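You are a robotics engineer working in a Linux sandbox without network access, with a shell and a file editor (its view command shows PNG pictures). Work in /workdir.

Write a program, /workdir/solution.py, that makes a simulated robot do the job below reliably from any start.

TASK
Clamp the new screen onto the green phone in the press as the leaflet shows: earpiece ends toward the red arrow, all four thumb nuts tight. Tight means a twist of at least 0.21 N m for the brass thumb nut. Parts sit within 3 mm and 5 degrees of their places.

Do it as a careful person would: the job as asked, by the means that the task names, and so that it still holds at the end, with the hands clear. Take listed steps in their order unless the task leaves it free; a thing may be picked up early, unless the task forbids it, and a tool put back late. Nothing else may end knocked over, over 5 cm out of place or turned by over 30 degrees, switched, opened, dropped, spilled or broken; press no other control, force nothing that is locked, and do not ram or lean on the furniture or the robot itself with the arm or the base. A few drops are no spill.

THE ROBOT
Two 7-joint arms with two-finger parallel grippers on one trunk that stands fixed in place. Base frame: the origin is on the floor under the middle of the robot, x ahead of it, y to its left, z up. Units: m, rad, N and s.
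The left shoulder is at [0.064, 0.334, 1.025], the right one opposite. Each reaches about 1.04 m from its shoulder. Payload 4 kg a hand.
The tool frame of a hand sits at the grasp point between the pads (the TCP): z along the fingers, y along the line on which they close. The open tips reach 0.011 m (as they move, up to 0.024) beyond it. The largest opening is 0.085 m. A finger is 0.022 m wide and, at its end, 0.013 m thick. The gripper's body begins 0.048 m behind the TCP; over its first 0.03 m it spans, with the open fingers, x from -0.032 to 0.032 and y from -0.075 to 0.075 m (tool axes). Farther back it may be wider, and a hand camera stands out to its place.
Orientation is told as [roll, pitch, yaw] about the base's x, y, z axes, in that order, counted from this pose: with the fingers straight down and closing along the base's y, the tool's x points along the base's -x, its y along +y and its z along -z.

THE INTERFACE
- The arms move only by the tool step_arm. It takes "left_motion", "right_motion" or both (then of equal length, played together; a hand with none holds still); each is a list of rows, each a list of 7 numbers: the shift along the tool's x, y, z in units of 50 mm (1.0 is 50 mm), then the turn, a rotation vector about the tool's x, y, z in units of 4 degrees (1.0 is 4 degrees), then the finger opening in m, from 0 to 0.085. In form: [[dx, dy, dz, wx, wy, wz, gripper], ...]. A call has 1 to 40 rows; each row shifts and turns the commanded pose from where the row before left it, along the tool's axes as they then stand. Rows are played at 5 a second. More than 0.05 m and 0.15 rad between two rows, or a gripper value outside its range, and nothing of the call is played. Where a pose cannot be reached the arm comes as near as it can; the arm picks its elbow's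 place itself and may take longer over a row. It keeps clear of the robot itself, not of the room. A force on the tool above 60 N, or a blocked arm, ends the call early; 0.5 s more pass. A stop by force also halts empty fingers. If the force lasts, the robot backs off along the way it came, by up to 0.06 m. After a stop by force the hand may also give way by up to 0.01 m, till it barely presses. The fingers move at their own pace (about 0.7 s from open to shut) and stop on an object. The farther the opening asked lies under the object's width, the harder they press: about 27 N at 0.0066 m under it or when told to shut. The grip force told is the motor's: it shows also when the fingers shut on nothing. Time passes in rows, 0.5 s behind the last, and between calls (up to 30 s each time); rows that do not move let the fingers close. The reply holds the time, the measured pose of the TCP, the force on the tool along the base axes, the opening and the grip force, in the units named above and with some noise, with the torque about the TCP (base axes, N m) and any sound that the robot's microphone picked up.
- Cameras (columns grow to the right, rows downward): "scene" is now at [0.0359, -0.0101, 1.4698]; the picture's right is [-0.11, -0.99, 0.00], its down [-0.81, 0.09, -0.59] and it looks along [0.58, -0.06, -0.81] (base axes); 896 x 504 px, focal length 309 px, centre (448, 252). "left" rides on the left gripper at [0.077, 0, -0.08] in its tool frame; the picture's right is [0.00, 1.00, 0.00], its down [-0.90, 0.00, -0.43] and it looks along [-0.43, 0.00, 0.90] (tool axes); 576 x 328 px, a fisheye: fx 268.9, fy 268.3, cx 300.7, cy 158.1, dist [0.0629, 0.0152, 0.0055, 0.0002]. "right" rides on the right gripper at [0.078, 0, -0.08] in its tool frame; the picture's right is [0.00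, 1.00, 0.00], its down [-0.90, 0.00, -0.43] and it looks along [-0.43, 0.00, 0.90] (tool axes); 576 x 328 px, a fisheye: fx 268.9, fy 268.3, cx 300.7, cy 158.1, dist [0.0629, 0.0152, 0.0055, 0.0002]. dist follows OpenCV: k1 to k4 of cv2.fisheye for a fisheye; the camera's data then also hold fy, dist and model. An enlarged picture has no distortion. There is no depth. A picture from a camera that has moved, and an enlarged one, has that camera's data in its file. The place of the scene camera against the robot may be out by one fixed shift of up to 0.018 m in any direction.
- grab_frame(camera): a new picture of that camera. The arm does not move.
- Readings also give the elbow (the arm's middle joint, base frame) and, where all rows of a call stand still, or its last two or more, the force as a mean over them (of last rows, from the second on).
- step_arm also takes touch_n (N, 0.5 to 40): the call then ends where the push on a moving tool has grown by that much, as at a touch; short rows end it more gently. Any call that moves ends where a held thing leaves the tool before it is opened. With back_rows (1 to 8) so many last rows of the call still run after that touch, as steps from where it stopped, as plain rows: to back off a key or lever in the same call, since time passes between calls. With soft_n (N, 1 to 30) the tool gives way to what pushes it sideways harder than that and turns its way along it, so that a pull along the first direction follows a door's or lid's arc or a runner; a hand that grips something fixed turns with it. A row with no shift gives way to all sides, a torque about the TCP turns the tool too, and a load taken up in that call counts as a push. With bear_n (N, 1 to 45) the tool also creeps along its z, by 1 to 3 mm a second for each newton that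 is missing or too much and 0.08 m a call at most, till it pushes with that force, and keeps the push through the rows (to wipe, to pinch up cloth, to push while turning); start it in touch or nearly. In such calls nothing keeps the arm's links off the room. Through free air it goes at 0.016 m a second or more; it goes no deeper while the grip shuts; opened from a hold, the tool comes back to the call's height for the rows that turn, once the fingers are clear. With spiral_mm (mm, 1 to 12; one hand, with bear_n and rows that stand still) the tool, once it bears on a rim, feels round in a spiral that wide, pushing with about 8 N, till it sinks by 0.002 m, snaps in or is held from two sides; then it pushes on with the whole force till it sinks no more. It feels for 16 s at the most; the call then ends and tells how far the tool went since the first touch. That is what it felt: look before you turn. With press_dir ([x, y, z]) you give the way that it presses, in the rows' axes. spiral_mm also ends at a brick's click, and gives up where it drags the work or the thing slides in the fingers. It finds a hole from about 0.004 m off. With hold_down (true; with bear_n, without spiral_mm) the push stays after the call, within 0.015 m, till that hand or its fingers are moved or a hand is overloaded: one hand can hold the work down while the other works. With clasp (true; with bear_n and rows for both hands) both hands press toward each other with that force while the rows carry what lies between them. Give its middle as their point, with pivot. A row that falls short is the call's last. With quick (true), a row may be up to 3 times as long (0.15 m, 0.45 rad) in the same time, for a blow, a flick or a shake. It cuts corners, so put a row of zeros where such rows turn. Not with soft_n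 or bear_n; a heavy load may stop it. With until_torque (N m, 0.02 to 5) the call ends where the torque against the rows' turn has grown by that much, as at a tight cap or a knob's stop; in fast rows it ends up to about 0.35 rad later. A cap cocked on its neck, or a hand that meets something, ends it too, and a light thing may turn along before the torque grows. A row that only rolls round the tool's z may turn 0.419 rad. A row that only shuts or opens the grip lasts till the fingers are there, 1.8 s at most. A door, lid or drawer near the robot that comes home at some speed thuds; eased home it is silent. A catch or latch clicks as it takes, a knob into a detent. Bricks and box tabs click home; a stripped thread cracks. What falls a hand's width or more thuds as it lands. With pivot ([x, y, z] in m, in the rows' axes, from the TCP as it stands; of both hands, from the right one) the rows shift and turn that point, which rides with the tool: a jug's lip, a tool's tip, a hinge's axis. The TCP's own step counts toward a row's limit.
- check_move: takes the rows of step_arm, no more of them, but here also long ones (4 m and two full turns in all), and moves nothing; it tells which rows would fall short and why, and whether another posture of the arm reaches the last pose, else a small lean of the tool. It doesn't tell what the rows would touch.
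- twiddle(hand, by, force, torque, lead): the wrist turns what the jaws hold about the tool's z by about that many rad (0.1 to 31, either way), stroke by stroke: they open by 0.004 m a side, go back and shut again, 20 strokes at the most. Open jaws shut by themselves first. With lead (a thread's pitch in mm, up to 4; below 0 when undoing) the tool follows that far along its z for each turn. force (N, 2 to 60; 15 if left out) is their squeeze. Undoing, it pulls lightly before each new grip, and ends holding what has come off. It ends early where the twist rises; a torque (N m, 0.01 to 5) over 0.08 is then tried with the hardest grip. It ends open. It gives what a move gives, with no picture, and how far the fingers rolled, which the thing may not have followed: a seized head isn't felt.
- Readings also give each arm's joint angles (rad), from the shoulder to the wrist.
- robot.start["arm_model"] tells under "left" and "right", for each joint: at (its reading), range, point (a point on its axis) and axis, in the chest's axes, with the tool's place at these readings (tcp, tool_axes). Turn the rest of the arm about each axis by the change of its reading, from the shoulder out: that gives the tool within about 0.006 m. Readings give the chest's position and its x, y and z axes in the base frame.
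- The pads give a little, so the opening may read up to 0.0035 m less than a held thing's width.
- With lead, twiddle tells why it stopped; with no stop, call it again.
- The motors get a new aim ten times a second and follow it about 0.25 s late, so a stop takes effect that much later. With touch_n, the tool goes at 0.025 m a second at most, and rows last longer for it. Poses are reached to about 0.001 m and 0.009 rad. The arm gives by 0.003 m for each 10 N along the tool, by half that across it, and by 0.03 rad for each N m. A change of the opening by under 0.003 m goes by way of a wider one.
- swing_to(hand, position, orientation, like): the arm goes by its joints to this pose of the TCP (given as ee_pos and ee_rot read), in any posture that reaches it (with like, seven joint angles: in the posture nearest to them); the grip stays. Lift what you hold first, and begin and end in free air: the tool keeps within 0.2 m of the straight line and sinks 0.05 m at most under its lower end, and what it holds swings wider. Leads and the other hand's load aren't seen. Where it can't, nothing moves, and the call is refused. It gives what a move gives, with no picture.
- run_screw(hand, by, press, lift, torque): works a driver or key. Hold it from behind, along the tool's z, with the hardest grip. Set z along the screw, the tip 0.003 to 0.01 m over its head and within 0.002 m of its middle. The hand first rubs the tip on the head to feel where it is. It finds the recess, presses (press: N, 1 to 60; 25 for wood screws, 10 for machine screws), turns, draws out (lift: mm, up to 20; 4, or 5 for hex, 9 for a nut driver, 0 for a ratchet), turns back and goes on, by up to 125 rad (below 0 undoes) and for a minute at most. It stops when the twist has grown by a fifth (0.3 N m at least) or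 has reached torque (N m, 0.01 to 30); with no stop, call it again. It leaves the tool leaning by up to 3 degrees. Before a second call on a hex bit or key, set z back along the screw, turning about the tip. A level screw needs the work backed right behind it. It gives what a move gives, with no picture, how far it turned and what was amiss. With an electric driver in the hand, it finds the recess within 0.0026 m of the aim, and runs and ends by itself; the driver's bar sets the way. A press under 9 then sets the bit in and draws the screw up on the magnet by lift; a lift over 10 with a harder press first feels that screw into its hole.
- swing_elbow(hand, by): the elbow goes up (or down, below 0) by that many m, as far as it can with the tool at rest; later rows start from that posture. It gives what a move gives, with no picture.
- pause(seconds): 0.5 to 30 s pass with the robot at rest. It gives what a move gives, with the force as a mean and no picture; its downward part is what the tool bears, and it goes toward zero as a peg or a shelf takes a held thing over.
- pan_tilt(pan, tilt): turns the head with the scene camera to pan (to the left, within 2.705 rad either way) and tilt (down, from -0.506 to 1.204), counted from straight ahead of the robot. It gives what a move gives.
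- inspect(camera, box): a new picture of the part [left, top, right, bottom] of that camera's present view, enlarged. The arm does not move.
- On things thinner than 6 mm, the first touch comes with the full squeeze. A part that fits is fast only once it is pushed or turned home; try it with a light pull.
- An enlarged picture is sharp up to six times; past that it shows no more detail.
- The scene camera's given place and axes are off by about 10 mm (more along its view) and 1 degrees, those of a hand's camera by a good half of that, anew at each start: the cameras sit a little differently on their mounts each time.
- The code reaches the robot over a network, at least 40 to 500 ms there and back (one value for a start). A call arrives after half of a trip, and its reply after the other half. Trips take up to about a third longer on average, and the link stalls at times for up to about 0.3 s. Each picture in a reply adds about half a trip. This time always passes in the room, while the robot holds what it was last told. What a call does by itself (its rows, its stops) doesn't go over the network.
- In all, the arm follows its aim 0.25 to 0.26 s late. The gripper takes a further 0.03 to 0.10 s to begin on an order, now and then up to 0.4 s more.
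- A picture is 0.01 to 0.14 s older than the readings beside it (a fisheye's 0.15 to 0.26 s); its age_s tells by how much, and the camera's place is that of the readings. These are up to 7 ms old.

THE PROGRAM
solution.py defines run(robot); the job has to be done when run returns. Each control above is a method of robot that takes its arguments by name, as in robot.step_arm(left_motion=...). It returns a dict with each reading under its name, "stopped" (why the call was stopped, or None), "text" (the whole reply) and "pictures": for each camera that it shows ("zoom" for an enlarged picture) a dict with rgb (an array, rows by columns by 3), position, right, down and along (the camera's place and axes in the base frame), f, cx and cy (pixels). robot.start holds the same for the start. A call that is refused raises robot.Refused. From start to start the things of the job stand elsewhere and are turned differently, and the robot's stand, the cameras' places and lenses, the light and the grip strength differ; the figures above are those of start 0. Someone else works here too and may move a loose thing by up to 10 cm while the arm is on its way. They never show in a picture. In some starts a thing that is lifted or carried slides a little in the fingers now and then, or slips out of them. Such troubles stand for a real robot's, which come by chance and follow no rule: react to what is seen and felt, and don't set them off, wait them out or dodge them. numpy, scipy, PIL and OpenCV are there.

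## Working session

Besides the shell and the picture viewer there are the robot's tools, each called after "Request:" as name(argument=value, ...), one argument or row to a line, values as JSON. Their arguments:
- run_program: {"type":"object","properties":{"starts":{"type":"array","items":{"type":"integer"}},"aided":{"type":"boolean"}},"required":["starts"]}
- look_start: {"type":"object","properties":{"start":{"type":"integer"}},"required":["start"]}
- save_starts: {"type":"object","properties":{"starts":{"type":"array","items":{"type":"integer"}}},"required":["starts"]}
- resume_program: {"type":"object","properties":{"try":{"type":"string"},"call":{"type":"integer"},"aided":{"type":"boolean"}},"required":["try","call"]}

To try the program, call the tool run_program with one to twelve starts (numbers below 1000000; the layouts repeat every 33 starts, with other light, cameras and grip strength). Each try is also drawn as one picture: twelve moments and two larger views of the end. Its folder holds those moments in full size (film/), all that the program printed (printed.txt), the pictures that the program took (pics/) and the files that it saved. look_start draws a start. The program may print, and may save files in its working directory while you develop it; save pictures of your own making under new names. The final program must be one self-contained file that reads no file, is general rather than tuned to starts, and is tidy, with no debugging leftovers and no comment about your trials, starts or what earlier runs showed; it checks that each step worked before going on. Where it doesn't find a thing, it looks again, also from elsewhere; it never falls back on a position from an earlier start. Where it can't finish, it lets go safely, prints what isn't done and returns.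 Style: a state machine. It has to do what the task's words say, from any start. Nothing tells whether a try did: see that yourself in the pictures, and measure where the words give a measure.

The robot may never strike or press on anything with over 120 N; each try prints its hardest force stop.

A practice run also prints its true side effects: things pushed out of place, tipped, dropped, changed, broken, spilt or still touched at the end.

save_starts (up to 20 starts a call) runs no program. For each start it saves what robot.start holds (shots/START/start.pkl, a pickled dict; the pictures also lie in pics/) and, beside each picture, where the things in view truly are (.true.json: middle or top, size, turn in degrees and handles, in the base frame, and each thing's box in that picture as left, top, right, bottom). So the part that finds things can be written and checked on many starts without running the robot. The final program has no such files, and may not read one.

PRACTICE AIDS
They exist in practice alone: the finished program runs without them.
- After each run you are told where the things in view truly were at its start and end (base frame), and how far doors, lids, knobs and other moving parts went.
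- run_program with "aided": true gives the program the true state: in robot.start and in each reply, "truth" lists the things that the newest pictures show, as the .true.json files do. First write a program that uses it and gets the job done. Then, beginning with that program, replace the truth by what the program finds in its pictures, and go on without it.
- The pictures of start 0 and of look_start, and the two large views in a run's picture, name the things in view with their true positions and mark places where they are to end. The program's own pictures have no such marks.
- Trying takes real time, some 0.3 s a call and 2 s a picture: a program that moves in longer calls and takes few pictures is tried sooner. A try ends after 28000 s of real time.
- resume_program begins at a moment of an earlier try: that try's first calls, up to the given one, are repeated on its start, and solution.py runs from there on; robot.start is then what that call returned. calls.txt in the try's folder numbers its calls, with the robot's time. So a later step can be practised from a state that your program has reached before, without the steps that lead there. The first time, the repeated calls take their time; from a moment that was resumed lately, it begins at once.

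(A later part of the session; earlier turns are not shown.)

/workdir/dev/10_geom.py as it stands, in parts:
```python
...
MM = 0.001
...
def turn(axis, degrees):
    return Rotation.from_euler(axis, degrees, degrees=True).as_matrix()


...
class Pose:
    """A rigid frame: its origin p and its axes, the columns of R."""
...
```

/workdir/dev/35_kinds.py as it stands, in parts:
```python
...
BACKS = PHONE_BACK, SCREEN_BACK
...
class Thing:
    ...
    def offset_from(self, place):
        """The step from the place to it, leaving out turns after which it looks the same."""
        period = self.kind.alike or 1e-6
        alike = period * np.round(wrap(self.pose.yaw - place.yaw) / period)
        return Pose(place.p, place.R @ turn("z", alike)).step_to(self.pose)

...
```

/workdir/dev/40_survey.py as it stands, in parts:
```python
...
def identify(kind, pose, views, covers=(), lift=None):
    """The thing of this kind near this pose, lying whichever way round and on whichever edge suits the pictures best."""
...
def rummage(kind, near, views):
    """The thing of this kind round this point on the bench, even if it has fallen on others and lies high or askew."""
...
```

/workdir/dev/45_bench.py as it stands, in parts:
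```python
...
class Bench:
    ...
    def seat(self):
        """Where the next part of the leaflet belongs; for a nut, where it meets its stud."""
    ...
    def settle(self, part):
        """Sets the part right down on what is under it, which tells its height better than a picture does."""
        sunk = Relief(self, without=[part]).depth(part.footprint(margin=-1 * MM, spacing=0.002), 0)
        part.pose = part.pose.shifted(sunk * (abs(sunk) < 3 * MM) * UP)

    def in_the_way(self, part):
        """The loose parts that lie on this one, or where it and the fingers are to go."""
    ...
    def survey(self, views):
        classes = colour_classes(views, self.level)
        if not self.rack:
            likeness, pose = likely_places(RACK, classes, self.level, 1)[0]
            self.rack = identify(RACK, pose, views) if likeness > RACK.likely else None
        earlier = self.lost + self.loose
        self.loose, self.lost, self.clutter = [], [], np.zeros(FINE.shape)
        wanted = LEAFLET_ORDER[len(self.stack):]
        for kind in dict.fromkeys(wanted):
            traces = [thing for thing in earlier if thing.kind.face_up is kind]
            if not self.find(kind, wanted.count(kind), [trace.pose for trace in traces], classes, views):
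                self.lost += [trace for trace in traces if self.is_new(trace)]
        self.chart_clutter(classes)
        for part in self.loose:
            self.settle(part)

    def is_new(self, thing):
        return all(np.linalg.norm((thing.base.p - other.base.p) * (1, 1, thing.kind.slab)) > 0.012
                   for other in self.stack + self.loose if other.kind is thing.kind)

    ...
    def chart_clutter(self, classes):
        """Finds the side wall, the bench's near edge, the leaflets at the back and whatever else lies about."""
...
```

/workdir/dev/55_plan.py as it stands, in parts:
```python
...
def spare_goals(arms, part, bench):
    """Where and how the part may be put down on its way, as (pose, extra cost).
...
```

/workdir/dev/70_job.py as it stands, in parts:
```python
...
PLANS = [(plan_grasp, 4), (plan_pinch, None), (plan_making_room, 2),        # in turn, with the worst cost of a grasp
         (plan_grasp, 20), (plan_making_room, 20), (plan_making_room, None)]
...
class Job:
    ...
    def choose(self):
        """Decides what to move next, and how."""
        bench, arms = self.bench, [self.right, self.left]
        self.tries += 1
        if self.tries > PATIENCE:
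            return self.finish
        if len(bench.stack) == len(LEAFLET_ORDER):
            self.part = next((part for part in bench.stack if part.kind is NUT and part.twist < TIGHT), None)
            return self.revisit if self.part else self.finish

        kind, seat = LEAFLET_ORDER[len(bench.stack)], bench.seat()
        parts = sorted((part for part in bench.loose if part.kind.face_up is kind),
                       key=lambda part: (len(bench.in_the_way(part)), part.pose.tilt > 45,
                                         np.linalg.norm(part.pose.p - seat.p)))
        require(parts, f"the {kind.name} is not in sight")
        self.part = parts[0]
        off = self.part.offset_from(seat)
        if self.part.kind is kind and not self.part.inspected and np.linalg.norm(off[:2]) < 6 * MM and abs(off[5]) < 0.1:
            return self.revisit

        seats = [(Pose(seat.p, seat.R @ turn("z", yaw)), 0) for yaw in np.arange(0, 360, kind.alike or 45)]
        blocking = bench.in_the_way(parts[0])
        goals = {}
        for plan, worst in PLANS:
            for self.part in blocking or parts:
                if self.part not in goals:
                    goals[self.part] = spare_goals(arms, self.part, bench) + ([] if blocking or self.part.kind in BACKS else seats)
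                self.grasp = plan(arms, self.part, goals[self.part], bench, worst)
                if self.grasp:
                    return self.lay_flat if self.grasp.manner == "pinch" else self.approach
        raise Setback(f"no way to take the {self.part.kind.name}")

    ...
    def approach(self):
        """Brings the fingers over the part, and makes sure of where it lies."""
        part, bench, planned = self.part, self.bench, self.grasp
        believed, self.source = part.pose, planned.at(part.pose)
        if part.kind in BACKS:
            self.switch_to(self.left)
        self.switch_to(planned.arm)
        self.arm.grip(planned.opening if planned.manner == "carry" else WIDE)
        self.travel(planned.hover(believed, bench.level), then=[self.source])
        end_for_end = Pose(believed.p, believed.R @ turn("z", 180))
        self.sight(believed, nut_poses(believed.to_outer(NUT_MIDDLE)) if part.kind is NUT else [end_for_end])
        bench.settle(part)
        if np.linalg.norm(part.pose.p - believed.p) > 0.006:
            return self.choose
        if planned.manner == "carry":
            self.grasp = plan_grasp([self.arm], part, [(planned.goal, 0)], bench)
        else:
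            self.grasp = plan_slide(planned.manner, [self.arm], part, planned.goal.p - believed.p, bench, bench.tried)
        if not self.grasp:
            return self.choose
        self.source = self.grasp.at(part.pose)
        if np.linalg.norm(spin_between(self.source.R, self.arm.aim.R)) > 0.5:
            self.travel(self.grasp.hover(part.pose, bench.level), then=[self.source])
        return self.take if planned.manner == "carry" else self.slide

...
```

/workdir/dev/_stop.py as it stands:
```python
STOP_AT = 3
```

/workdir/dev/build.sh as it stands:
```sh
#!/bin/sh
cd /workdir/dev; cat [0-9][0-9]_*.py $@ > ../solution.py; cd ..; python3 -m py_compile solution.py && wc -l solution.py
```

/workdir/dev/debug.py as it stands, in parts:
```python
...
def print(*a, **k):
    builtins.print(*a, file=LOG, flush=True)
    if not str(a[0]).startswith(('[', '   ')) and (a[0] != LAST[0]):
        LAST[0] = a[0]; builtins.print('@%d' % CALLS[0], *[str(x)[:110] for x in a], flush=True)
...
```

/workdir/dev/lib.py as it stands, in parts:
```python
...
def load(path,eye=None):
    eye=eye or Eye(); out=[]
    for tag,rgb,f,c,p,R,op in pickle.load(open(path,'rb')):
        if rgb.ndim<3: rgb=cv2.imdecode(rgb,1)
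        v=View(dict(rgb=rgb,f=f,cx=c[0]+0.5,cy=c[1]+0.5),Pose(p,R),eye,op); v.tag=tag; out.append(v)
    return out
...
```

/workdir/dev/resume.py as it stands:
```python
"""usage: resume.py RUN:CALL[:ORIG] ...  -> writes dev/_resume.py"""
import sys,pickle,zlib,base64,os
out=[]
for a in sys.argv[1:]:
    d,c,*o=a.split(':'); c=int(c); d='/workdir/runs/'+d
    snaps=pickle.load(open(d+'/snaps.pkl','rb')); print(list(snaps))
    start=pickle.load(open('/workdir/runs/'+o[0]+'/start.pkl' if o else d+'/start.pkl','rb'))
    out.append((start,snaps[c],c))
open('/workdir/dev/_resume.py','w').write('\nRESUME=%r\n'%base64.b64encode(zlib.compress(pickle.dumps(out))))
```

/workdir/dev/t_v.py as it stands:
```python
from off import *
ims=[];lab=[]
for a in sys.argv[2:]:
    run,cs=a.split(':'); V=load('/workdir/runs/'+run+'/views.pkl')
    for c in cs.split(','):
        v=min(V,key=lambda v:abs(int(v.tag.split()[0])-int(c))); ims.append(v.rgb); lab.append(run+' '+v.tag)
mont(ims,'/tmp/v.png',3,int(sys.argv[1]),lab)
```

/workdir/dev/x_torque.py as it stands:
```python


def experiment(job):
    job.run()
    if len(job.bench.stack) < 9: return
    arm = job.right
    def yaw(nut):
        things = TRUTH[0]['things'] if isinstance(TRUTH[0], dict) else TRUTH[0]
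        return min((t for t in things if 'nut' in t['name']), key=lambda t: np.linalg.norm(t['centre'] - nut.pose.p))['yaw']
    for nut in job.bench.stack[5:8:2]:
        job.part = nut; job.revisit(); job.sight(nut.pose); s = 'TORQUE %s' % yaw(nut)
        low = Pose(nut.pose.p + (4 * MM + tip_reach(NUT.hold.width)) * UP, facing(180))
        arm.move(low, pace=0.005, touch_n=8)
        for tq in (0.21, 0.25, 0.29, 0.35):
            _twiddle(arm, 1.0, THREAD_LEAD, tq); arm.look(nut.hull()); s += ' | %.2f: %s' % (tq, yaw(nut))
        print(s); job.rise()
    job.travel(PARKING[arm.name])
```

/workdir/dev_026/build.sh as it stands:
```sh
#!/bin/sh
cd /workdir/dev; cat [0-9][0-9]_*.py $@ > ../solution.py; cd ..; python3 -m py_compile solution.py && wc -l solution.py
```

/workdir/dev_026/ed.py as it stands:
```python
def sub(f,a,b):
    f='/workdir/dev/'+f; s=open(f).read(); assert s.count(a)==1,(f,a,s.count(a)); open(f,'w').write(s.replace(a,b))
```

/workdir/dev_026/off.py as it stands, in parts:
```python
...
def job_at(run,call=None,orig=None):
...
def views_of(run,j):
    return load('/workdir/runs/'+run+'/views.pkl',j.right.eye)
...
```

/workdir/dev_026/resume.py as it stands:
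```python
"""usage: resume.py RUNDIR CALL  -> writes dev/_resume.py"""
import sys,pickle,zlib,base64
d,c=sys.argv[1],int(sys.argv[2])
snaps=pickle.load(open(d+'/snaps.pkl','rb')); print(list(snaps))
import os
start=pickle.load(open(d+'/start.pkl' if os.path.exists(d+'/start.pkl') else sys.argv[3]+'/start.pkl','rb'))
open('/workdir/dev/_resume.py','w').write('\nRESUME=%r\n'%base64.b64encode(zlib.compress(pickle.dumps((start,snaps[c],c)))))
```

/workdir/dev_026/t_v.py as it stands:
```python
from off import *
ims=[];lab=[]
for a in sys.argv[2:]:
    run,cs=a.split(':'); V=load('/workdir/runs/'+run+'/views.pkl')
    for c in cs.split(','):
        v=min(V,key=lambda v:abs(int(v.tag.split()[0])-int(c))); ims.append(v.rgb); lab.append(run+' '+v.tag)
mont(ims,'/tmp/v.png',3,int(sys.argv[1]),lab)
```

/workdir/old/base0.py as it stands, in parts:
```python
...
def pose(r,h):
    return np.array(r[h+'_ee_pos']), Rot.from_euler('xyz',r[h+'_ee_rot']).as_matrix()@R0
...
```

View /workdir/runs/037_start9/film.png

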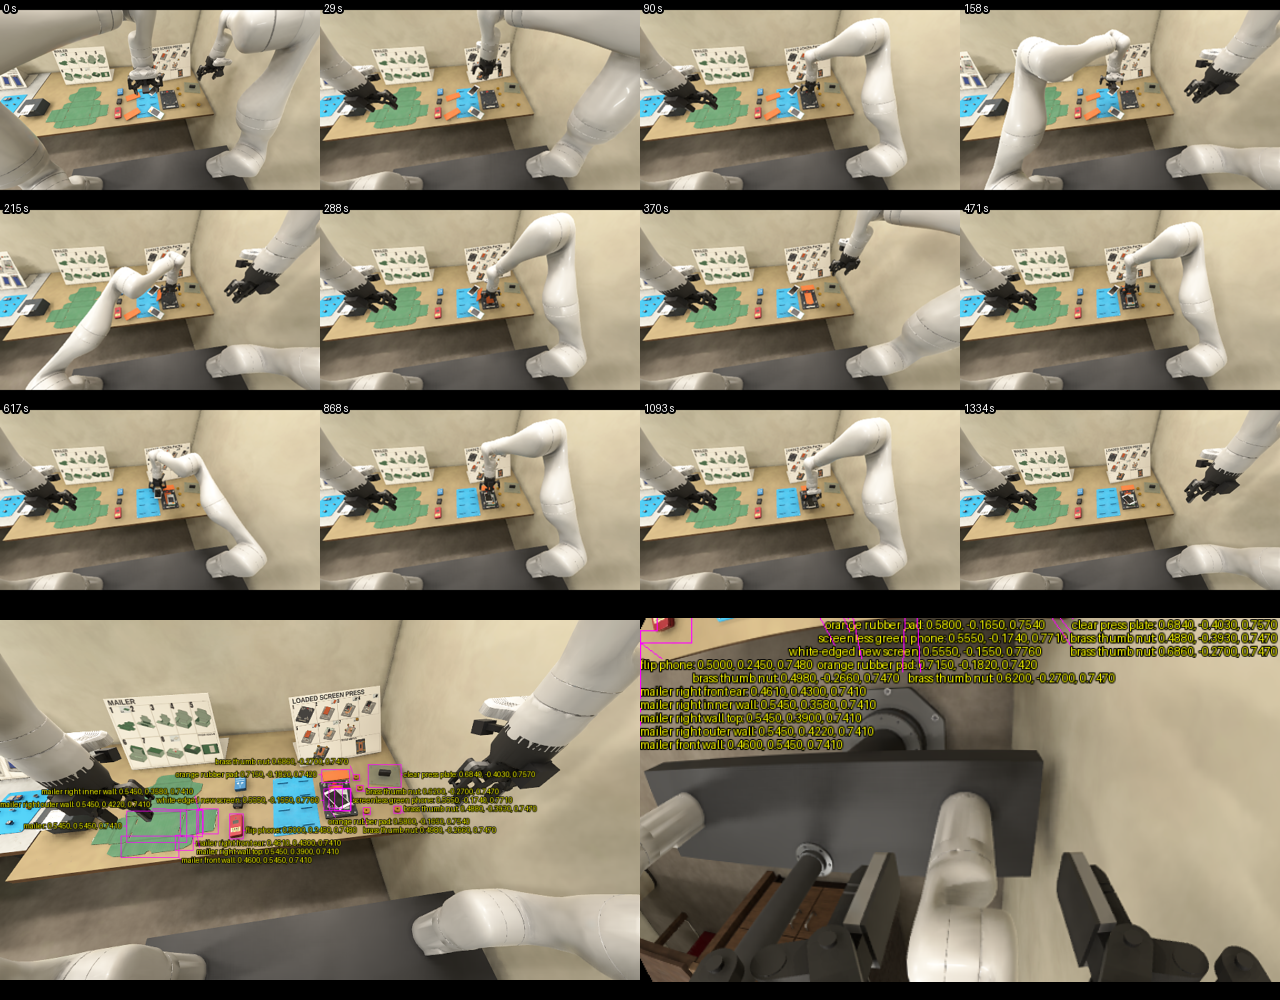

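```bash
cd /workdir/dev && python3 - <<'E'
from off import *
j=job_at('037_start9')
V=views_of('037_start9',j); print([v.tag.split()[0] for v in V][:30])
E
python3 t_v.py 576 037_start9:202,212,230,232
```

```text
['194', '198', '200', '202', '205', '210', '212', '218', '220', '222', '225', '230', '232', '234', '242', '244', '246', '249', '252', '257', '259', '261', '269', '271', '273', '276', '279', '284', '286', '288']
```

View /tmp/v.png

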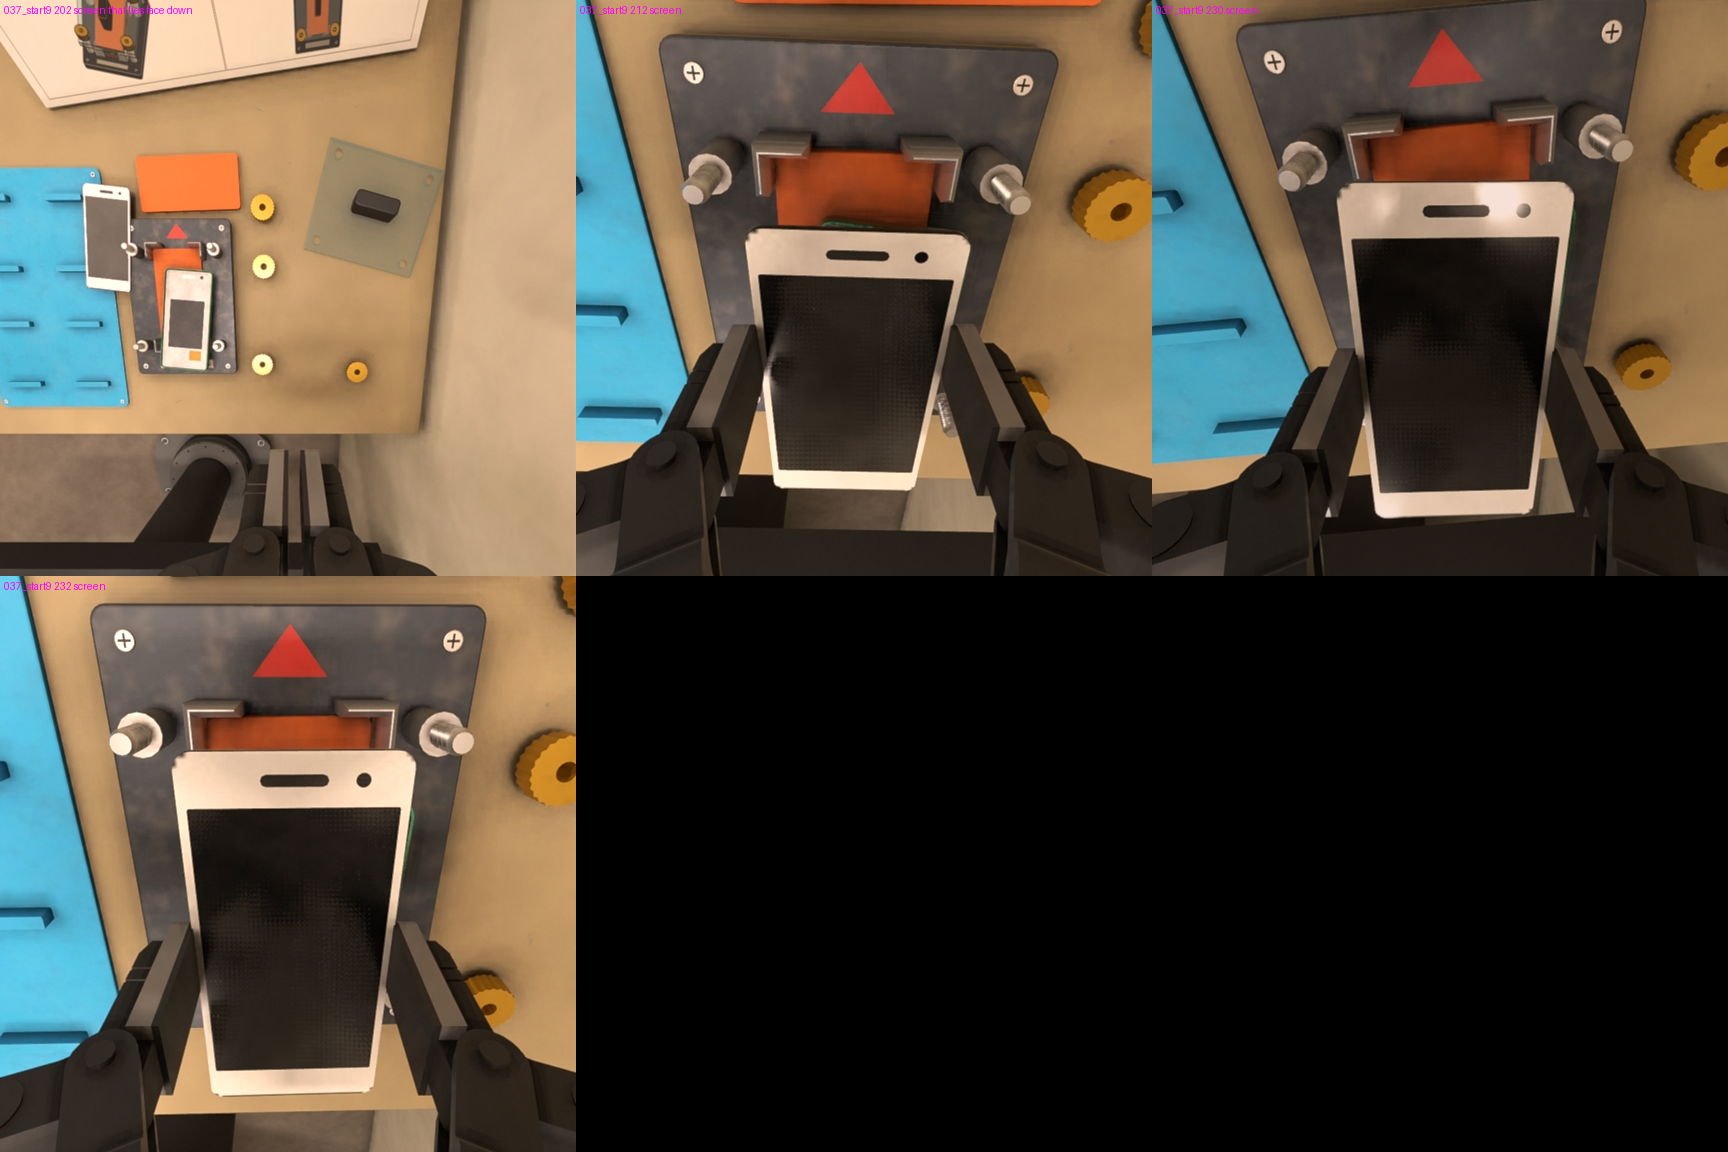

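```bash
cd /workdir/dev && python3 - <<'E'
from ed import sub
sub('45_bench.py','''                self.lost += [trace for trace in traces if self.is_new(trace)]
        self.chart_clutter(classes)
''','''                self.lost += [trace for trace in traces if self.is_new(trace)]
        if self.stack and self.stack[-1].kind.slab:
            self.confirm_top(views)
        self.chart_clutter(classes)
''')
sub('45_bench.py','''    def is_new(self, thing):
''','''    def confirm_top(self, views):
        """Counts the slab last put in as loose again if it is seen to have come out of its seat."""
        top = self.stack.pop()
        seen = identify(top.kind, top.pose, views, self.loose)
        if seen.match < top.kind.sure:
            seen = rummage(top.kind, np.r_[top.pose.p[:2], self.level], views)
        if seen.match > 0.8 and self.is_new(seen) and np.linalg.norm(seen.pose.p - top.pose.p) > 6 * MM:
            self.loose.append(seen)
        else:
            self.stack.append(top)

    def is_new(self, thing):
''')
E
cat t_back.py | head -30; cat > t_top.py <<'E'
from off import *
import time,re
for run in sys.argv[1:]:
    d='/workdir/runs/'+run
    snaps=pickle.load(open(d+'/snaps.pkl','rb'))
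    calls=[int(m) for m in re.findall(r'^\[(\d+) \d+s\] survey',open(d+'/log.txt').read(),re.M)]
    for c in calls:
        if c not in snaps: continue
        j=job_at(run,c); b=j.bench
        if not b.stack or not b.stack[-1].kind.slab: continue
        V=[v for v in views_of(run,j) if int(v.tag.split()[0])<=c][-3:]
        top=b.stack[-1]; t=time.time()
        s=identify(top.kind,top.pose,V,b.loose); n=len(b.stack)
        b.confirm_top(V)
        print(run,c,top.kind.name,'m%.2f'%s.match,(s.pose.p-top.pose.p)*1e3,'POPPED %.2f %s'%(b.loose[-1].match,b.loose[-1].pose.p*1e3) if len(b.stack)<n else '','%.1fs'%(time.time()-t),flush=True)
E
python3 t_top.py 037_start9 036_start1 036_start2 036_start5 036_start7 036_start8 036_start9 036_start13 036_start15
```

```text
from off import *
def overviews(V):
    out=[];run=[]
    for v in V:
        if v.tool.p[2]>1.0 and v.opening<0.01 and abs(v.tool.tilt-168)<2 and abs(v.tool.yaw)<5: run.append(v)
        else:
            out+=[run[i:i+3] for i in range(len(run)%3,len(run),3)]; run=[]
    return out+[run[i:i+3] for i in range(len(run)%3,len(run),3)]
if __name__=='__main__':
  for a in sys.argv[1:]:
    j=job_at(a); b=j.bench
    for vs in overviews(views_of(a,j))[-2:]:
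        cl=colour_classes(vs,b.level); s=a+' '+vs[0].tag[:4]
        for k in (PHONE_BACK,SCREEN_BACK):
            for l,p in likely_places(k,cl,b.level,2):
                if l>0.4:
                    t=identify(k,Pose(p.p+0.004*UP,p.R),vs)
                    s+=' | %s l%.2f m%.2f %s d%.2f'%(k.name[:2],l,t.match,(t.pose.p*1e3).round(),cl['dark'][COARSE.index(t.footprint(margin=-0.015))].mean())
        print(s)
037_start9 202 phone m0.23 [ 1.89 -0.86 -6.76] POPPED 1.00 [ 554.34 -175.81  766.19] 1.5s
037_start9 222 phone m0.23 [-6.14 -8.52  4.94]  10.5s
037_start9 246 phone m0.29 [ -4.3  -10.14   3.73]  10.5s
037_start9 273 phone m0.37 [-4.52 -8.5  11.11]  14.3s
037_start9 321 phone m0.27 [-5.23 -9.46  6.16]  15.4s
037_start9 371 phone m0.38 [ 1.9   0.5  -4.33]  13.3s
037_start9 387 phone m0.40 [ 1.93  1.08 -6.61]  11.1s
037_start9 425 phone m0.35 [ 3.23  3.08 -0.02]  11.1s
037_start9 455 phone m0.38 [ 2.63 -0.52 -8.42]  10.9s
037_start9 493 phone m0.45 [ 1.78  2.35 -1.34]  11.7s
036_start1 113 pad m0.94 [0.13 0.42 0.82]  0.2s
036_start1 155 phone m0.95 [-0.65 -0.48 -2.27]  0.6s
036_start1 206 screen m0.99 [0.22 0.59 0.  ]  0.5s
036_start1 246 pad m1.00 [-0.01  0.14  0.6 ]  0.1s
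036_start2 73 pad m0.94 [-0.53 -0.4   0.04]  0.2s
036_start2 149 phone m1.00 [-0.18 -0.02 -0.48]  0.9s
036_start2 235 pad m0.75 [-0.07  1.97  6.94]  0.5s
036_start5 96 pad m0.88 [0.63 0.65 1.08]  0.2s
036_start5 136 phone m1.00 [-0.01 -0.17 -1.36]  0.7s
036_start5 153 phone m1.00 [ 0.65  0.29 -0.68]  0.8s
036_start5 212 pad m0.00 [0. 0. 0.]  5.6s
036_start7 88 pad m0.96 [ 0.09 -0.3   0.1 ]  0.2s
036_start7 130 phone m1.00 [ 0.01 -0.3   0.22]  0.9s
036_start7 187 screen m0.92 [-0.29  0.21 -2.29]  0.9s
036_start7 229 pad m0.98 [ 0.16 -0.53 -0.17]  0.2s
036_start8 73 pad m0.90 [0.46 0.01 0.72]  0.2s
036_start8 115 phone m0.99 [-0.1   0.46  1.1 ]  0.8s
036_start8 168 screen m0.95 [-0.73 -2.82  0.42]  0.6s
036_start8 242 pad m1.00 [-0.17  0.06  1.41]  0.2s
036_start9 110 pad m0.91 [-0.44 -0.39  1.28]  0.2s
036_start9 133 pad m0.91 [0.13 0.37 1.05]  0.2s
036_start9 181 phone m1.00 [ 0.13  0.08 -1.12]  0.8s
036_start9 188 phone m1.00 [-0.11  0.12 -0.61]  0.9s
036_start9 213 phone m1.00 [ 0.16 -0.85 -0.9 ]  0.9s
036_start9 233 phone m0.00 [0. 0. 0.]  11.1s
036_start9 250 screen m0.95 [-0.33 -0.46 -0.27]  0.6s
036_start9 273 screen m0.97 [0.82 0.69 0.8 ]  0.6s
036_start9 316 pad m0.00 [0. 0. 0.]  5.6s
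036_start13 94 pad m0.94 [ 0.25 -0.35  0.13]  0.2s
036_start13 160 phone m1.00 [-0.13  0.35  0.49]  0.9s
036_start13 171 phone m1.00 [-0.19 -0.03  0.36]  0.9s
036_start13 186 phone m1.00 [ 0.1  -0.36 -0.76]  0.6s
036_start13 251 pad m0.00 [0. 0. 0.]  4.2s
036_start15 98 pad m0.94 [0.33 0.31 0.87]  0.1s
036_start15 142 phone m0.99 [ 0.15 -0.41 -0.37]  0.5s
036_start15 203 pad m1.00 [-0.39  0.1  -0.05]  0.1s
036_start15 214 pad m1.00 [-0.13 -0.15  0.58]  0.1s
```

```bash
cd /workdir/dev && python3 - <<'E'
from ed import sub
sub('45_bench.py','''        if seen.match > 0.8 and self.is_new(seen) and np.linalg.norm(seen.pose.p - top.pose.p) > 6 * MM:
''','''        moved = np.linalg.norm((seen.pose.p - top.pose.p) * (1, 1, 0.5)) > 6 * MM
        if moved and seen.match > 0.8 and self.is_new(seen):
''')
sub('70_job.py','''        off = self.part.offset_from(seat)
        if self.part.kind is kind and not self.part.inspected and np.linalg.norm(off[:2]) < 6 * MM and abs(off[5]) < 0.1:
            return self.revisit

        seats = [(Pose(seat.p, seat.R @ turn("z", yaw)), 0) for yaw in np.arange(0, 360, kind.alike or 45)]
        blocking = bench.in_the_way(parts[0])
        goals = {}
        for plan, worst in PLANS:
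            for self.part in blocking or parts:
                if self.part not in goals:
                    goals[self.part] = spare_goals(arms, self.part, bench) + ([] if blocking or self.part.kind in BACKS else seats)
''','''        off = self.part.offset_from(seat)
        aside = np.linalg.norm(off[:2])
        if self.part.kind is kind and not self.part.inspected and aside < 6 * MM and abs(off[5]) < 0.1:
            return self.revisit

        blocking = bench.in_the_way(self.part)
        seats = [(Pose(seat.p, seat.R @ turn("z", yaw)), 0) for yaw in np.arange(0, 360, kind.alike or 45)]
        if blocking or self.part.kind in BACKS or kind.slab and aside < 0.03 and len(bench.tried) > 1:
            seats = []
        goals = {}
        for plan, worst in PLANS:
            for self.part in blocking or parts:
                if self.part not in goals:
                    goals[self.part] = spare_goals(arms, self.part, bench) + seats
''')
sub('70_job.py','''        """Decides what to move next, and how."""
''','''        """Decides what to move next, and how.

        What lies in the way, face down, or on the press after failing to go in, is first taken to a spare place.
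        """
''')
sub('70_job.py','''            bench.settle(part)
            return self.choose
        high, tilted''','''            bench.settle(part)
            return self.survey if len(bench.tried) > 1 else self.choose
        high, tilted''')
E
grep -n "face_up\|BACKS" 70_job.py; ./build.sh debug.py _stop.py _resume.py
```

```text
248:        parts = sorted((part for part in bench.loose if part.kind.face_up is kind),
260:        if blocking or self.part.kind in BACKS or kind.slab and aside < 0.03 and len(bench.tried) > 1:
278:        if part.kind in BACKS:
315:        return self.present if part.kind in BACKS else self.carry
327:        giver, kind = self.arm, self.part.kind.face_up
2214 solution.py
```

```bash
cd /workdir/dev && python3 - <<'E'
from ed import sub
sub('70_job.py','''            return self.survey if len(bench.tried) > 1 else self.choose
''','''            return self.survey if bench.tried and aside > 0.05 else self.choose
''')
E
python3 resume.py 037_start9:222 && ./build.sh debug.py _stop.py _resume.py; tail -3 ../runs/037_start9/calls.txt; sed -n 186,192p ../runs/037_start9/calls.txt
```

```text
[189, 202, 222, 246, 249, 273, 276, 321, 324, 371, 387, 425, 455, 493]
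2214 solution.py
513 1326.6 s step_arm
514 1330.3 s step_arm
515 1334.3 s swing_to
186 563.4 s inspect
187 566.0 s swing_to
188 566.3 s inspect
189 567.9 s pause
190 571.6 s swing_to
191 573.2 s swing_to
192 574.6 s step_arm
```

Request:
resume_program(
  try="037_start9",
  call=222,
  aided=true,
)

```text
start 9: the program ran to its end; ended at 1064 s after 133 calls; force stops 0; side effects: none; picture: runs/038_start9/film.png
truly, at the start (base frame, m): orange rubber pad middle [0.477, 0.138, 0.748], turned -153.0 degrees; screenless green phone middle [0.458, -0.041, 0.754], turned 139.0 degrees; white-edged new screen middle [0.694, -0.048, 0.752], turned -134.0 degrees; orange rubber pad middle [0.648, 0.134, 0.745], turned -165.0 degrees; clear press plate middle [0.684, -0.403, 0.757], turned 166.0 degrees; brass thumb nut middle [0.62, -0.27, 0.747], turned -3.0 degrees; brass thumb nut middle [0.488, -0.393, 0.747], turned -180.0 degrees; brass thumb nut middle [0.498, -0.266, 0.747], turned 17.0 degrees; brass thumb nut middle [0.686, -0.27, 0.747], turned 95.0 degrees; flip phone middle [0.5, 0.245, 0.748], turned -86.0 degrees
truly, at the end (base frame, m): orange rubber pad middle [0.58, -0.165, 0.754], turned 90.0 degrees; screenless green phone middle [0.58, -0.164, 0.761], turned -90.0 degrees; white-edged new screen middle [0.58, -0.164, 0.765], turned -90.0 degrees; orange rubber pad middle [0.715, -0.182, 0.742], turned -178.0 degrees; clear press plate middle [0.684, -0.403, 0.757], turned 166.0 degrees; brass thumb nut middle [0.62, -0.27, 0.747], turned -3.0 degrees; brass thumb nut middle [0.488, -0.393, 0.747], turned -180.0 degrees; brass thumb nut middle [0.497, -0.272, 0.747], turned 20.0 degrees; brass thumb nut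 middle [0.686, -0.27, 0.747], turned 95.0 degrees; mailer right front ear middle [0.461, 0.43, 0.741], turned to -0.0 degrees (shut 90.0, open 0.0); flip phone middle [0.5, 0.245, 0.748], turned -86.0 degrees; mailer right inner wall middle [0.545, 0.358, 0.741], turned to 0.0 degrees (shut 90.0, open 0.0); mailer right wall top middle [0.545, 0.39, 0.741], turned to 0.0 degrees (shut 90.0, open 0.0); mailer right outer wall middle [0.545, 0.422, 0.741], turned to -0.0 degrees (shut 90.0, open 0.0); mailer front wall middle [0.46, 0.545, 0.741], turned to 0.0 degrees (shut 90.0, open 0.0); mailer middle [0.545, 0.545, 0.741], turned -90.0 degrees
truly, parts that move: mailer right front ear turns from 90 (shut) to 0 (open) degrees: -0 at the start, -0 to -0 on the way, -0 at the end; mailer right inner wall turns from 90 (shut) to 0 (open) degrees: 0 at the start, 0 to 0 on the way, 0 at the end; mailer right wall top turns from 90 (shut) to 0 (open) degrees: 0 at the start, 0 to 0 on the way, 0 at the end; mailer right outer wall turns from 90 (shut) to 0 (open) degrees: -0 at the start, -0 to -0 on the way, -0 at the end; mailer front wall turns from 90 (shut) to 0 (open) degrees: 0 at the start, 0 to 0 on the way, 0 at the end
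@235 lower: the screen sits badly in the fingers
@252 slide: the fingers met something by the screen
@269 carry: stopped (right hand): the held thing left the tool; the commanded pose is now the measured one
@355 Not done: a pad is not in place, a plate is not in place, a nut is not in place, a nut is not in place, a nut
```

```bash
cd /workdir/dev && ./L 038_start9 222 360 150 | grep -v sight_load
```

```text
[223 0s] choose screen carry r c0.0 y180 p0 r0.0 x0,0 z-2.0 o63 goal [579.75 -164.71 764.17]
[226 653s] approach m0.91 [581.31 -158.25 772.45] tilt 8.3 | true [581. -158. 772.] tilt 8 yaw -95.0 carry r c0.0 y180 p0 r0.0 x0,0 z-2.0 o63 goal [57
[231 663s] take width 55.6 force 25
lower: the screen sits badly in the fingers
[247 696s] survey scr pad pla nut nut nut LOST nut
[247 696s] choose screen push r c0.0 y-0 p-8 r3.3 x-71,1 z-13.0 o4 goal [596.1 -160.18 770.49]
[250 729s] approach m1.00 [580.85 -158.32 772.48] tilt 8.6 | true [581. -159. 772.] tilt 8 yaw -95.0 push r c0.0 y0 p-8 r2.8 x-71,1 z-13.7 o4 goal [59
[252 735s] slide 
slide: the fingers met something by the screen
[260 758s] survey scr pad pla nut nut nut LOST nut
[260 758s] choose screen carry r c3.8 y-0 p0 r0.0 x0,0 z-2.0 o63 goal [510.97 -30.62 751.48]
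[263 788s] approach m1.00 [579.2 -159.41 772.69] tilt 8.7 | true [579. -160. 772.] tilt 9 yaw -97.0 carry r c0.2 y-0 p0 r0.0 x0,0 z-2.0 o63 goal [510.
[268 798s] take width 55.7 force 26
 STOP swing_to stopped (right hand): the held thing left the tool; the commanded pose is now the measured one
carry: stopped (right hand): the held thing left the tool; the commanded pose is now the measured one
[278 822s] survey scr pad pla nut nut nut nut pho
[278 822s] choose phone carry r c3.7 y180 p0 r0.0 x0,0 z1.5 o66 goal [530. -330. 740.17]
[281 839s] approach m0.94 [552.64 -174.07 771.44] tilt 8.6 | true [553. -174. 771.] tilt 9 yaw -97.0 carry r c0.0 y180 p0 r0.0 x0,0 z1.5 o66 goal [530
[286 849s] take width 58.6 force 27
 STOP swing_to stopped (right hand): the held thing left the tool; the commanded pose is now the measured one
carry: stopped (right hand): the held thing left the tool; the commanded pose is now the measured one
[296 868s] survey pho scr pad pla nut nut nut nut
[296 868s] choose phone pinch r x30 goal [510.9 61.38 751.48]
[308 940s] lay_flat m1.00 [510.9 61.38 755.98] tilt 0.0 | true [509. 66. 755.] tilt 0 yaw 89.0
[315 955s] survey pho scr pad pla nut nut nut nut
[315 955s] choose phone carry r c0.2 y180 p0 r0.0 x0,0 z1.5 o66 goal [580.09 -164.72 757.17]
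[318 978s] approach m1.00 [508.46 66.54 756.15] tilt 0.2 | true [509. 66. 755.] tilt 0 yaw 89.0 carry r c0.2 y180 p0 r0.0 x0,0 z1.5 o66 goal [580.09 -
[323 989s] take width 58.8 force 32
[334] check off [0.36 0.46 0.01 0.04 -0.09 0.04] m1.00 [580.44 -164.26 761.68] tilt 0.1 | true [580. -164. 761.] tilt 0 yaw -90.0
[334 1013s] choose screen carry r c0.3 y180 p0 r0.0 x-8,0 z-2.0 o63 goal [580.44 -164.26 764.17]
[337 1024s] approach m1.00 [532.06 -59.37 753.61] tilt 0.6 | true [532. -59. 753.] tilt 1 yaw 127.0 carry r c0.3 y180 p0 r0.0 x-8,0 z-2.0 o63 goal [58
[342 1035s] take width 55.5 force 24
[353] check off [0.42 0.24 -0.09 0.03 0.07 -0.18] m1.00 [580.86 -164.02 765.68] tilt 0.1 | true [580. -164. 765.] tilt 0 yaw -90.0
Not done: a pad is not in place, a plate is not in place, a nut is not in place, a nut is not in place, a nut is not in place, a nut is not in place
```

```bash
cd /workdir/dev && cat x_flip.py; cat resume.py; grep -l take_over ../runs/*/log.txt; grep -h -B4 take_over ../runs/036_start{1,2,7,13}/log.txt | grep choose | cut -c1-120
```

```text
def experiment(job):
    """turns the screen (or the phone) face down by a blind handover"""
    global identify_upright
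    job.get_ready(); job.measure_up()
    bench = job.bench
    job.switch_to(job.left)
    real = identify_upright
    def blind(thing, view):
        things = TRUTH[0]['things'] if isinstance(TRUTH[0], dict) else TRUTH[0]
        thing.match = 1.0
        return thing
    for kind, back in ((SCREEN, SCREEN_BACK), (PHONE, PHONE_BACK)):
        job.part = next(p for p in bench.loose if p.kind is kind)
        job.grasp = plan_grasp([job.right], job.part, spare_goals([job.right], job.part, bench), bench)
        if not job.grasp: continue
        try:
            if job.approach() != job.take: continue
            job.take(); job.present()
            FACE_UP[kind] = back; identify_upright = blind
            try: job.take_over()
            finally: del FACE_UP[kind]; identify_upright = real
            job.carry()
            arm = job.arm
            arm.look(Thing(back, arm.aim @ job.in_hand).hull(0.01))
            arm.move(job.source.shifted(0.01 * UP), job.source.shifted(-0.003 * UP), pace=0.004, touch_n=3)
            job.let_go()
            arm.look(job.part.hull(0.01)); print('laid', versus(job.part))
        except Setback as e:
            print('setback', e); job.recover()
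    job.overviews()
    SNAPS[CALLS[0]] = snapshot(job); pickle.dump(SNAPS, open('snaps.pkl', 'wb'))
"""usage: resume.py RUN:CALL[:ORIG] ...  -> writes dev/_resume.py"""
import sys,pickle,zlib,base64,os
out=[]
for a in sys.argv[1:]:
    d,c,*o=a.split(':'); c=int(c); d='/workdir/runs/'+d
    snaps=pickle.load(open(d+'/snaps.pkl','rb')); print(list(snaps))
    start=pickle.load(open('/workdir/runs/'+o[0]+'/start.pkl' if o else d+'/start.pkl','rb'))
    out.append((start,snaps[c],c))
open('/workdir/dev/_resume.py','w').write('\nRESUME=%r\n'%base64.b64encode(zlib.compress(pickle.dumps(out))))
../runs/032_start1/log.txt
../runs/032_start4/log.txt
../runs/033_start1/log.txt
../runs/034_start4/log.txt
../runs/036_start2/log.txt
../runs/036_start9/log.txt
[149 404s] choose screen that lies face down carry r c4.0 y180 p6 r0.0 x-16,0 z-0.1 o63 goal [411.18 -80.85 751.3 ]
```

```bash
cd /workdir/dev && for r in 032_start4 034_start4 033_start1; do grep -h "choose\|take_over" ../runs/$r/log.txt | cut -c1-110 | head -8; echo; done; python3 -c "
import pickle
for r in ('032_start4','034_start4'): print(list(pickle.load(open('/workdir/runs/%s/snaps.pkl'%r,'rb'))))"
```

```text
[63 198s] take_over m1.00 [498.46  48.65 909.67] tilt 91.6 | true [498.  48. 910.] tilt 88 yaw -96.0 width 55.
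[112 320s] take_over m1.00 [384.82 -34.54 819.59] tilt 6.4 | true [501.  46. 909.] tilt 90 yaw -175.0 width 58

[131 355s] choose pad carry r c2.6 y-0 p0 r-3.0 x-8,-0 z-0.8 o66 goal [ 479.89 -214.81  751.82]
[148 418s] choose phone carry r c0.2 y180 p0 r0.0 x0,0 z1.5 o66 goal [ 479.89 -214.81  756.82]
[165 459s] choose screen that lies face down drag r c0.0 y-0 p0 r0.0 x-0,0 z3.5 o4 goal [455.68  95.45 747.01]
[181 498s] choose screen that lies face down NONE
choose: no way to take the screen that lies face down
[188 538s] choose screen that lies face down carry r c3.7 y180 p0 r0.0 x0,0 z-1.8 o63 goal [410.84 -80.66 750.
[207 602s] take_over m0.97 [475.05  51.38 909.68] tilt 93.4 | true [475.  52. 909.] tilt 93 yaw 86.0 width 55.
[216 622s] choose screen carry r c0.0 y180 p0 r0.0 x0,0 z-2.0 o63 goal [ 480.21 -214.4   763.82]

[113 371s] choose pad carry r c0.0 y180 p0 r0.0 x0,0 z-1.5 o66 goal [ 580.36 -164.79  751.94]
[132 422s] choose phone that lies face down carry r c3.7 y180 p6 r0.0 x0,0 z2.6 o66 goal [511.41 -30.71 751.03
[153 481s] take_over m1.00 [500.15  47.72 909.66] tilt 89.2 | true [500.  47. 910.] tilt 89 yaw -87.0 width 58
[162 503s] choose phone carry r c0.0 y180 p0 r0.0 x0,0 z1.5 o66 goal [ 580.36 -164.79  756.94]
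[182 540s] choose screen that lies face down carry r c3.7 y180 p6 r0.0 x0,0 z-0.9 o63 goal [511.41 -30.71 751.
[203 599s] take_over m0.95 [501.25  47.7  910.32] tilt 90.2 | true [501.  47. 910.] tilt 90 yaw -86.0 width 55
[212 621s] choose screen carry r c0.0 y180 p0 r0.0 x0,0 z-2.0 o63 goal [ 580.43 -164.78  763.94]

[123]
[131, 148, 165, 181, 188, 216]
```

```bash
cd /workdir/dev && python3 resume.py 033_start1:132 && ./build.sh debug.py _stop.py _resume.py
```

```text
[113, 132, 162, 182, 212]
2214 solution.py
```

Request:
resume_program(
  try="033_start1",
  call=132,
  aided=true,
)

```text
start 1: the program ran to its end; ended at 673 s after 103 calls; force stops 0; side effects: none; picture: runs/039_start1/film.png
truly, at the start (base frame, m): orange rubber pad middle [0.522, -0.012, 0.753], turned 103.0 degrees; screenless green phone middle [0.46, -0.205, 0.753], turned 152.0 degrees; white-edged new screen middle [0.74, -0.121, 0.743], turned 2.0 degrees; orange rubber pad middle [0.787, 0.11, 0.744], turned -98.0 degrees; clear press plate middle [0.683, -0.313, 0.757], turned -104.0 degrees; brass thumb nut middle [0.508, -0.309, 0.747], turned -21.0 degrees; brass thumb nut middle [0.55, -0.414, 0.747], turned 58.0 degrees; brass thumb nut middle [0.564, -0.269, 0.747], turned 90.0 degrees; brass thumb nut middle [0.634, -0.432, 0.747], turned -11.0 degrees; flip phone middle [0.5, 0.245, 0.748], turned -86.0 degrees; travel charger middle [0.619, 0.244, 0.748], turned -96.0 degrees; earphones middle [0.715, 0.245, 0.748], turned -87.0 degrees; mailer right inner wall middle [0.545, 0.358, 0.741], turned to 0.0 degrees (shut 90.0, open 0.0); mailer right wall top middle [0.545, 0.39, 0.741], turned to 0.0 degrees (shut 90.0, open 0.0)
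truly, at the end (base frame, m): orange rubber pad middle [0.58, -0.165, 0.754], turned 90.0 degrees; screenless green phone middle [0.579, -0.165, 0.761], turned -90.0 degrees; white-edged new screen middle [0.579, -0.165, 0.765], turned -90.0 degrees; orange rubber pad middle [0.787, 0.11, 0.744], turned -98.0 degrees; clear press plate middle [0.683, -0.313, 0.757], turned -104.0 degrees; brass thumb nut middle [0.508, -0.309, 0.747], turned -21.0 degrees; brass thumb nut middle [0.55, -0.414, 0.747], turned 58.0 degrees; brass thumb nut middle [0.564, -0.269, 0.747], turned 90.0 degrees; brass thumb nut middle [0.634, -0.432, 0.747], turned -11.0 degrees; mailer right front ear middle [0.461, 0.43, 0.741], turned to -0.0 degrees (shut 90.0, open 0.0); flip phone middle [0.5, 0.245, 0.748], turned -86.0 degrees; mailer right inner wall middle [0.545, 0.358, 0.741], turned to 0.0 degrees (shut 90.0, open 0.0); mailer right wall top middle [0.545, 0.39, 0.741], turned to 0.0 degrees (shut 90.0, open 0.0); mailer right outer wall middle [0.545, 0.422, 0.741], turned to -0.0 degrees (shut 90.0, open 0.0); mailer front wall middle [0.46, 0.545, 0.741], turned to 0.0 degrees (shut 90.0, open 0.0); mailer middle [0.545, 0.545, 0.741], turned -90.0 degrees
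truly, parts that move: mailer right inner wall turns from 90 (shut) to 0 (open) degrees: 0 at the start, 0 to 0 on the way, 0 at the end; mailer right wall top turns from 90 (shut) to 0 (open) degrees: 0 at the start, 0 to 0 on the way, 0 at the end; mailer right front ear turns from 90 (shut) to 0 (open) degrees: -0 at the start, -0 to -0 on the way, -0 at the end; mailer right outer wall turns from 90 (shut) to 0 (open) degrees: -0 at the start, -0 to -0 on the way, -0 at the end; mailer front wall turns from 90 (shut) to 0 (open) degrees: 0 at the start, 0 to 0 on the way, 0 at the end; mailer right back ear turns from 90 (shut) to 0 (open) degrees: 0 at the start, 0 to 0 on the way, 0 at the end
@235 Not done: a pad is not in place, a plate is not in place, a nut is not in place, a nut is not in place, a nut
```

```bash
cd /workdir/dev && ./build.sh debug.py x_torque.py
```

```text
2228 solution.py
```

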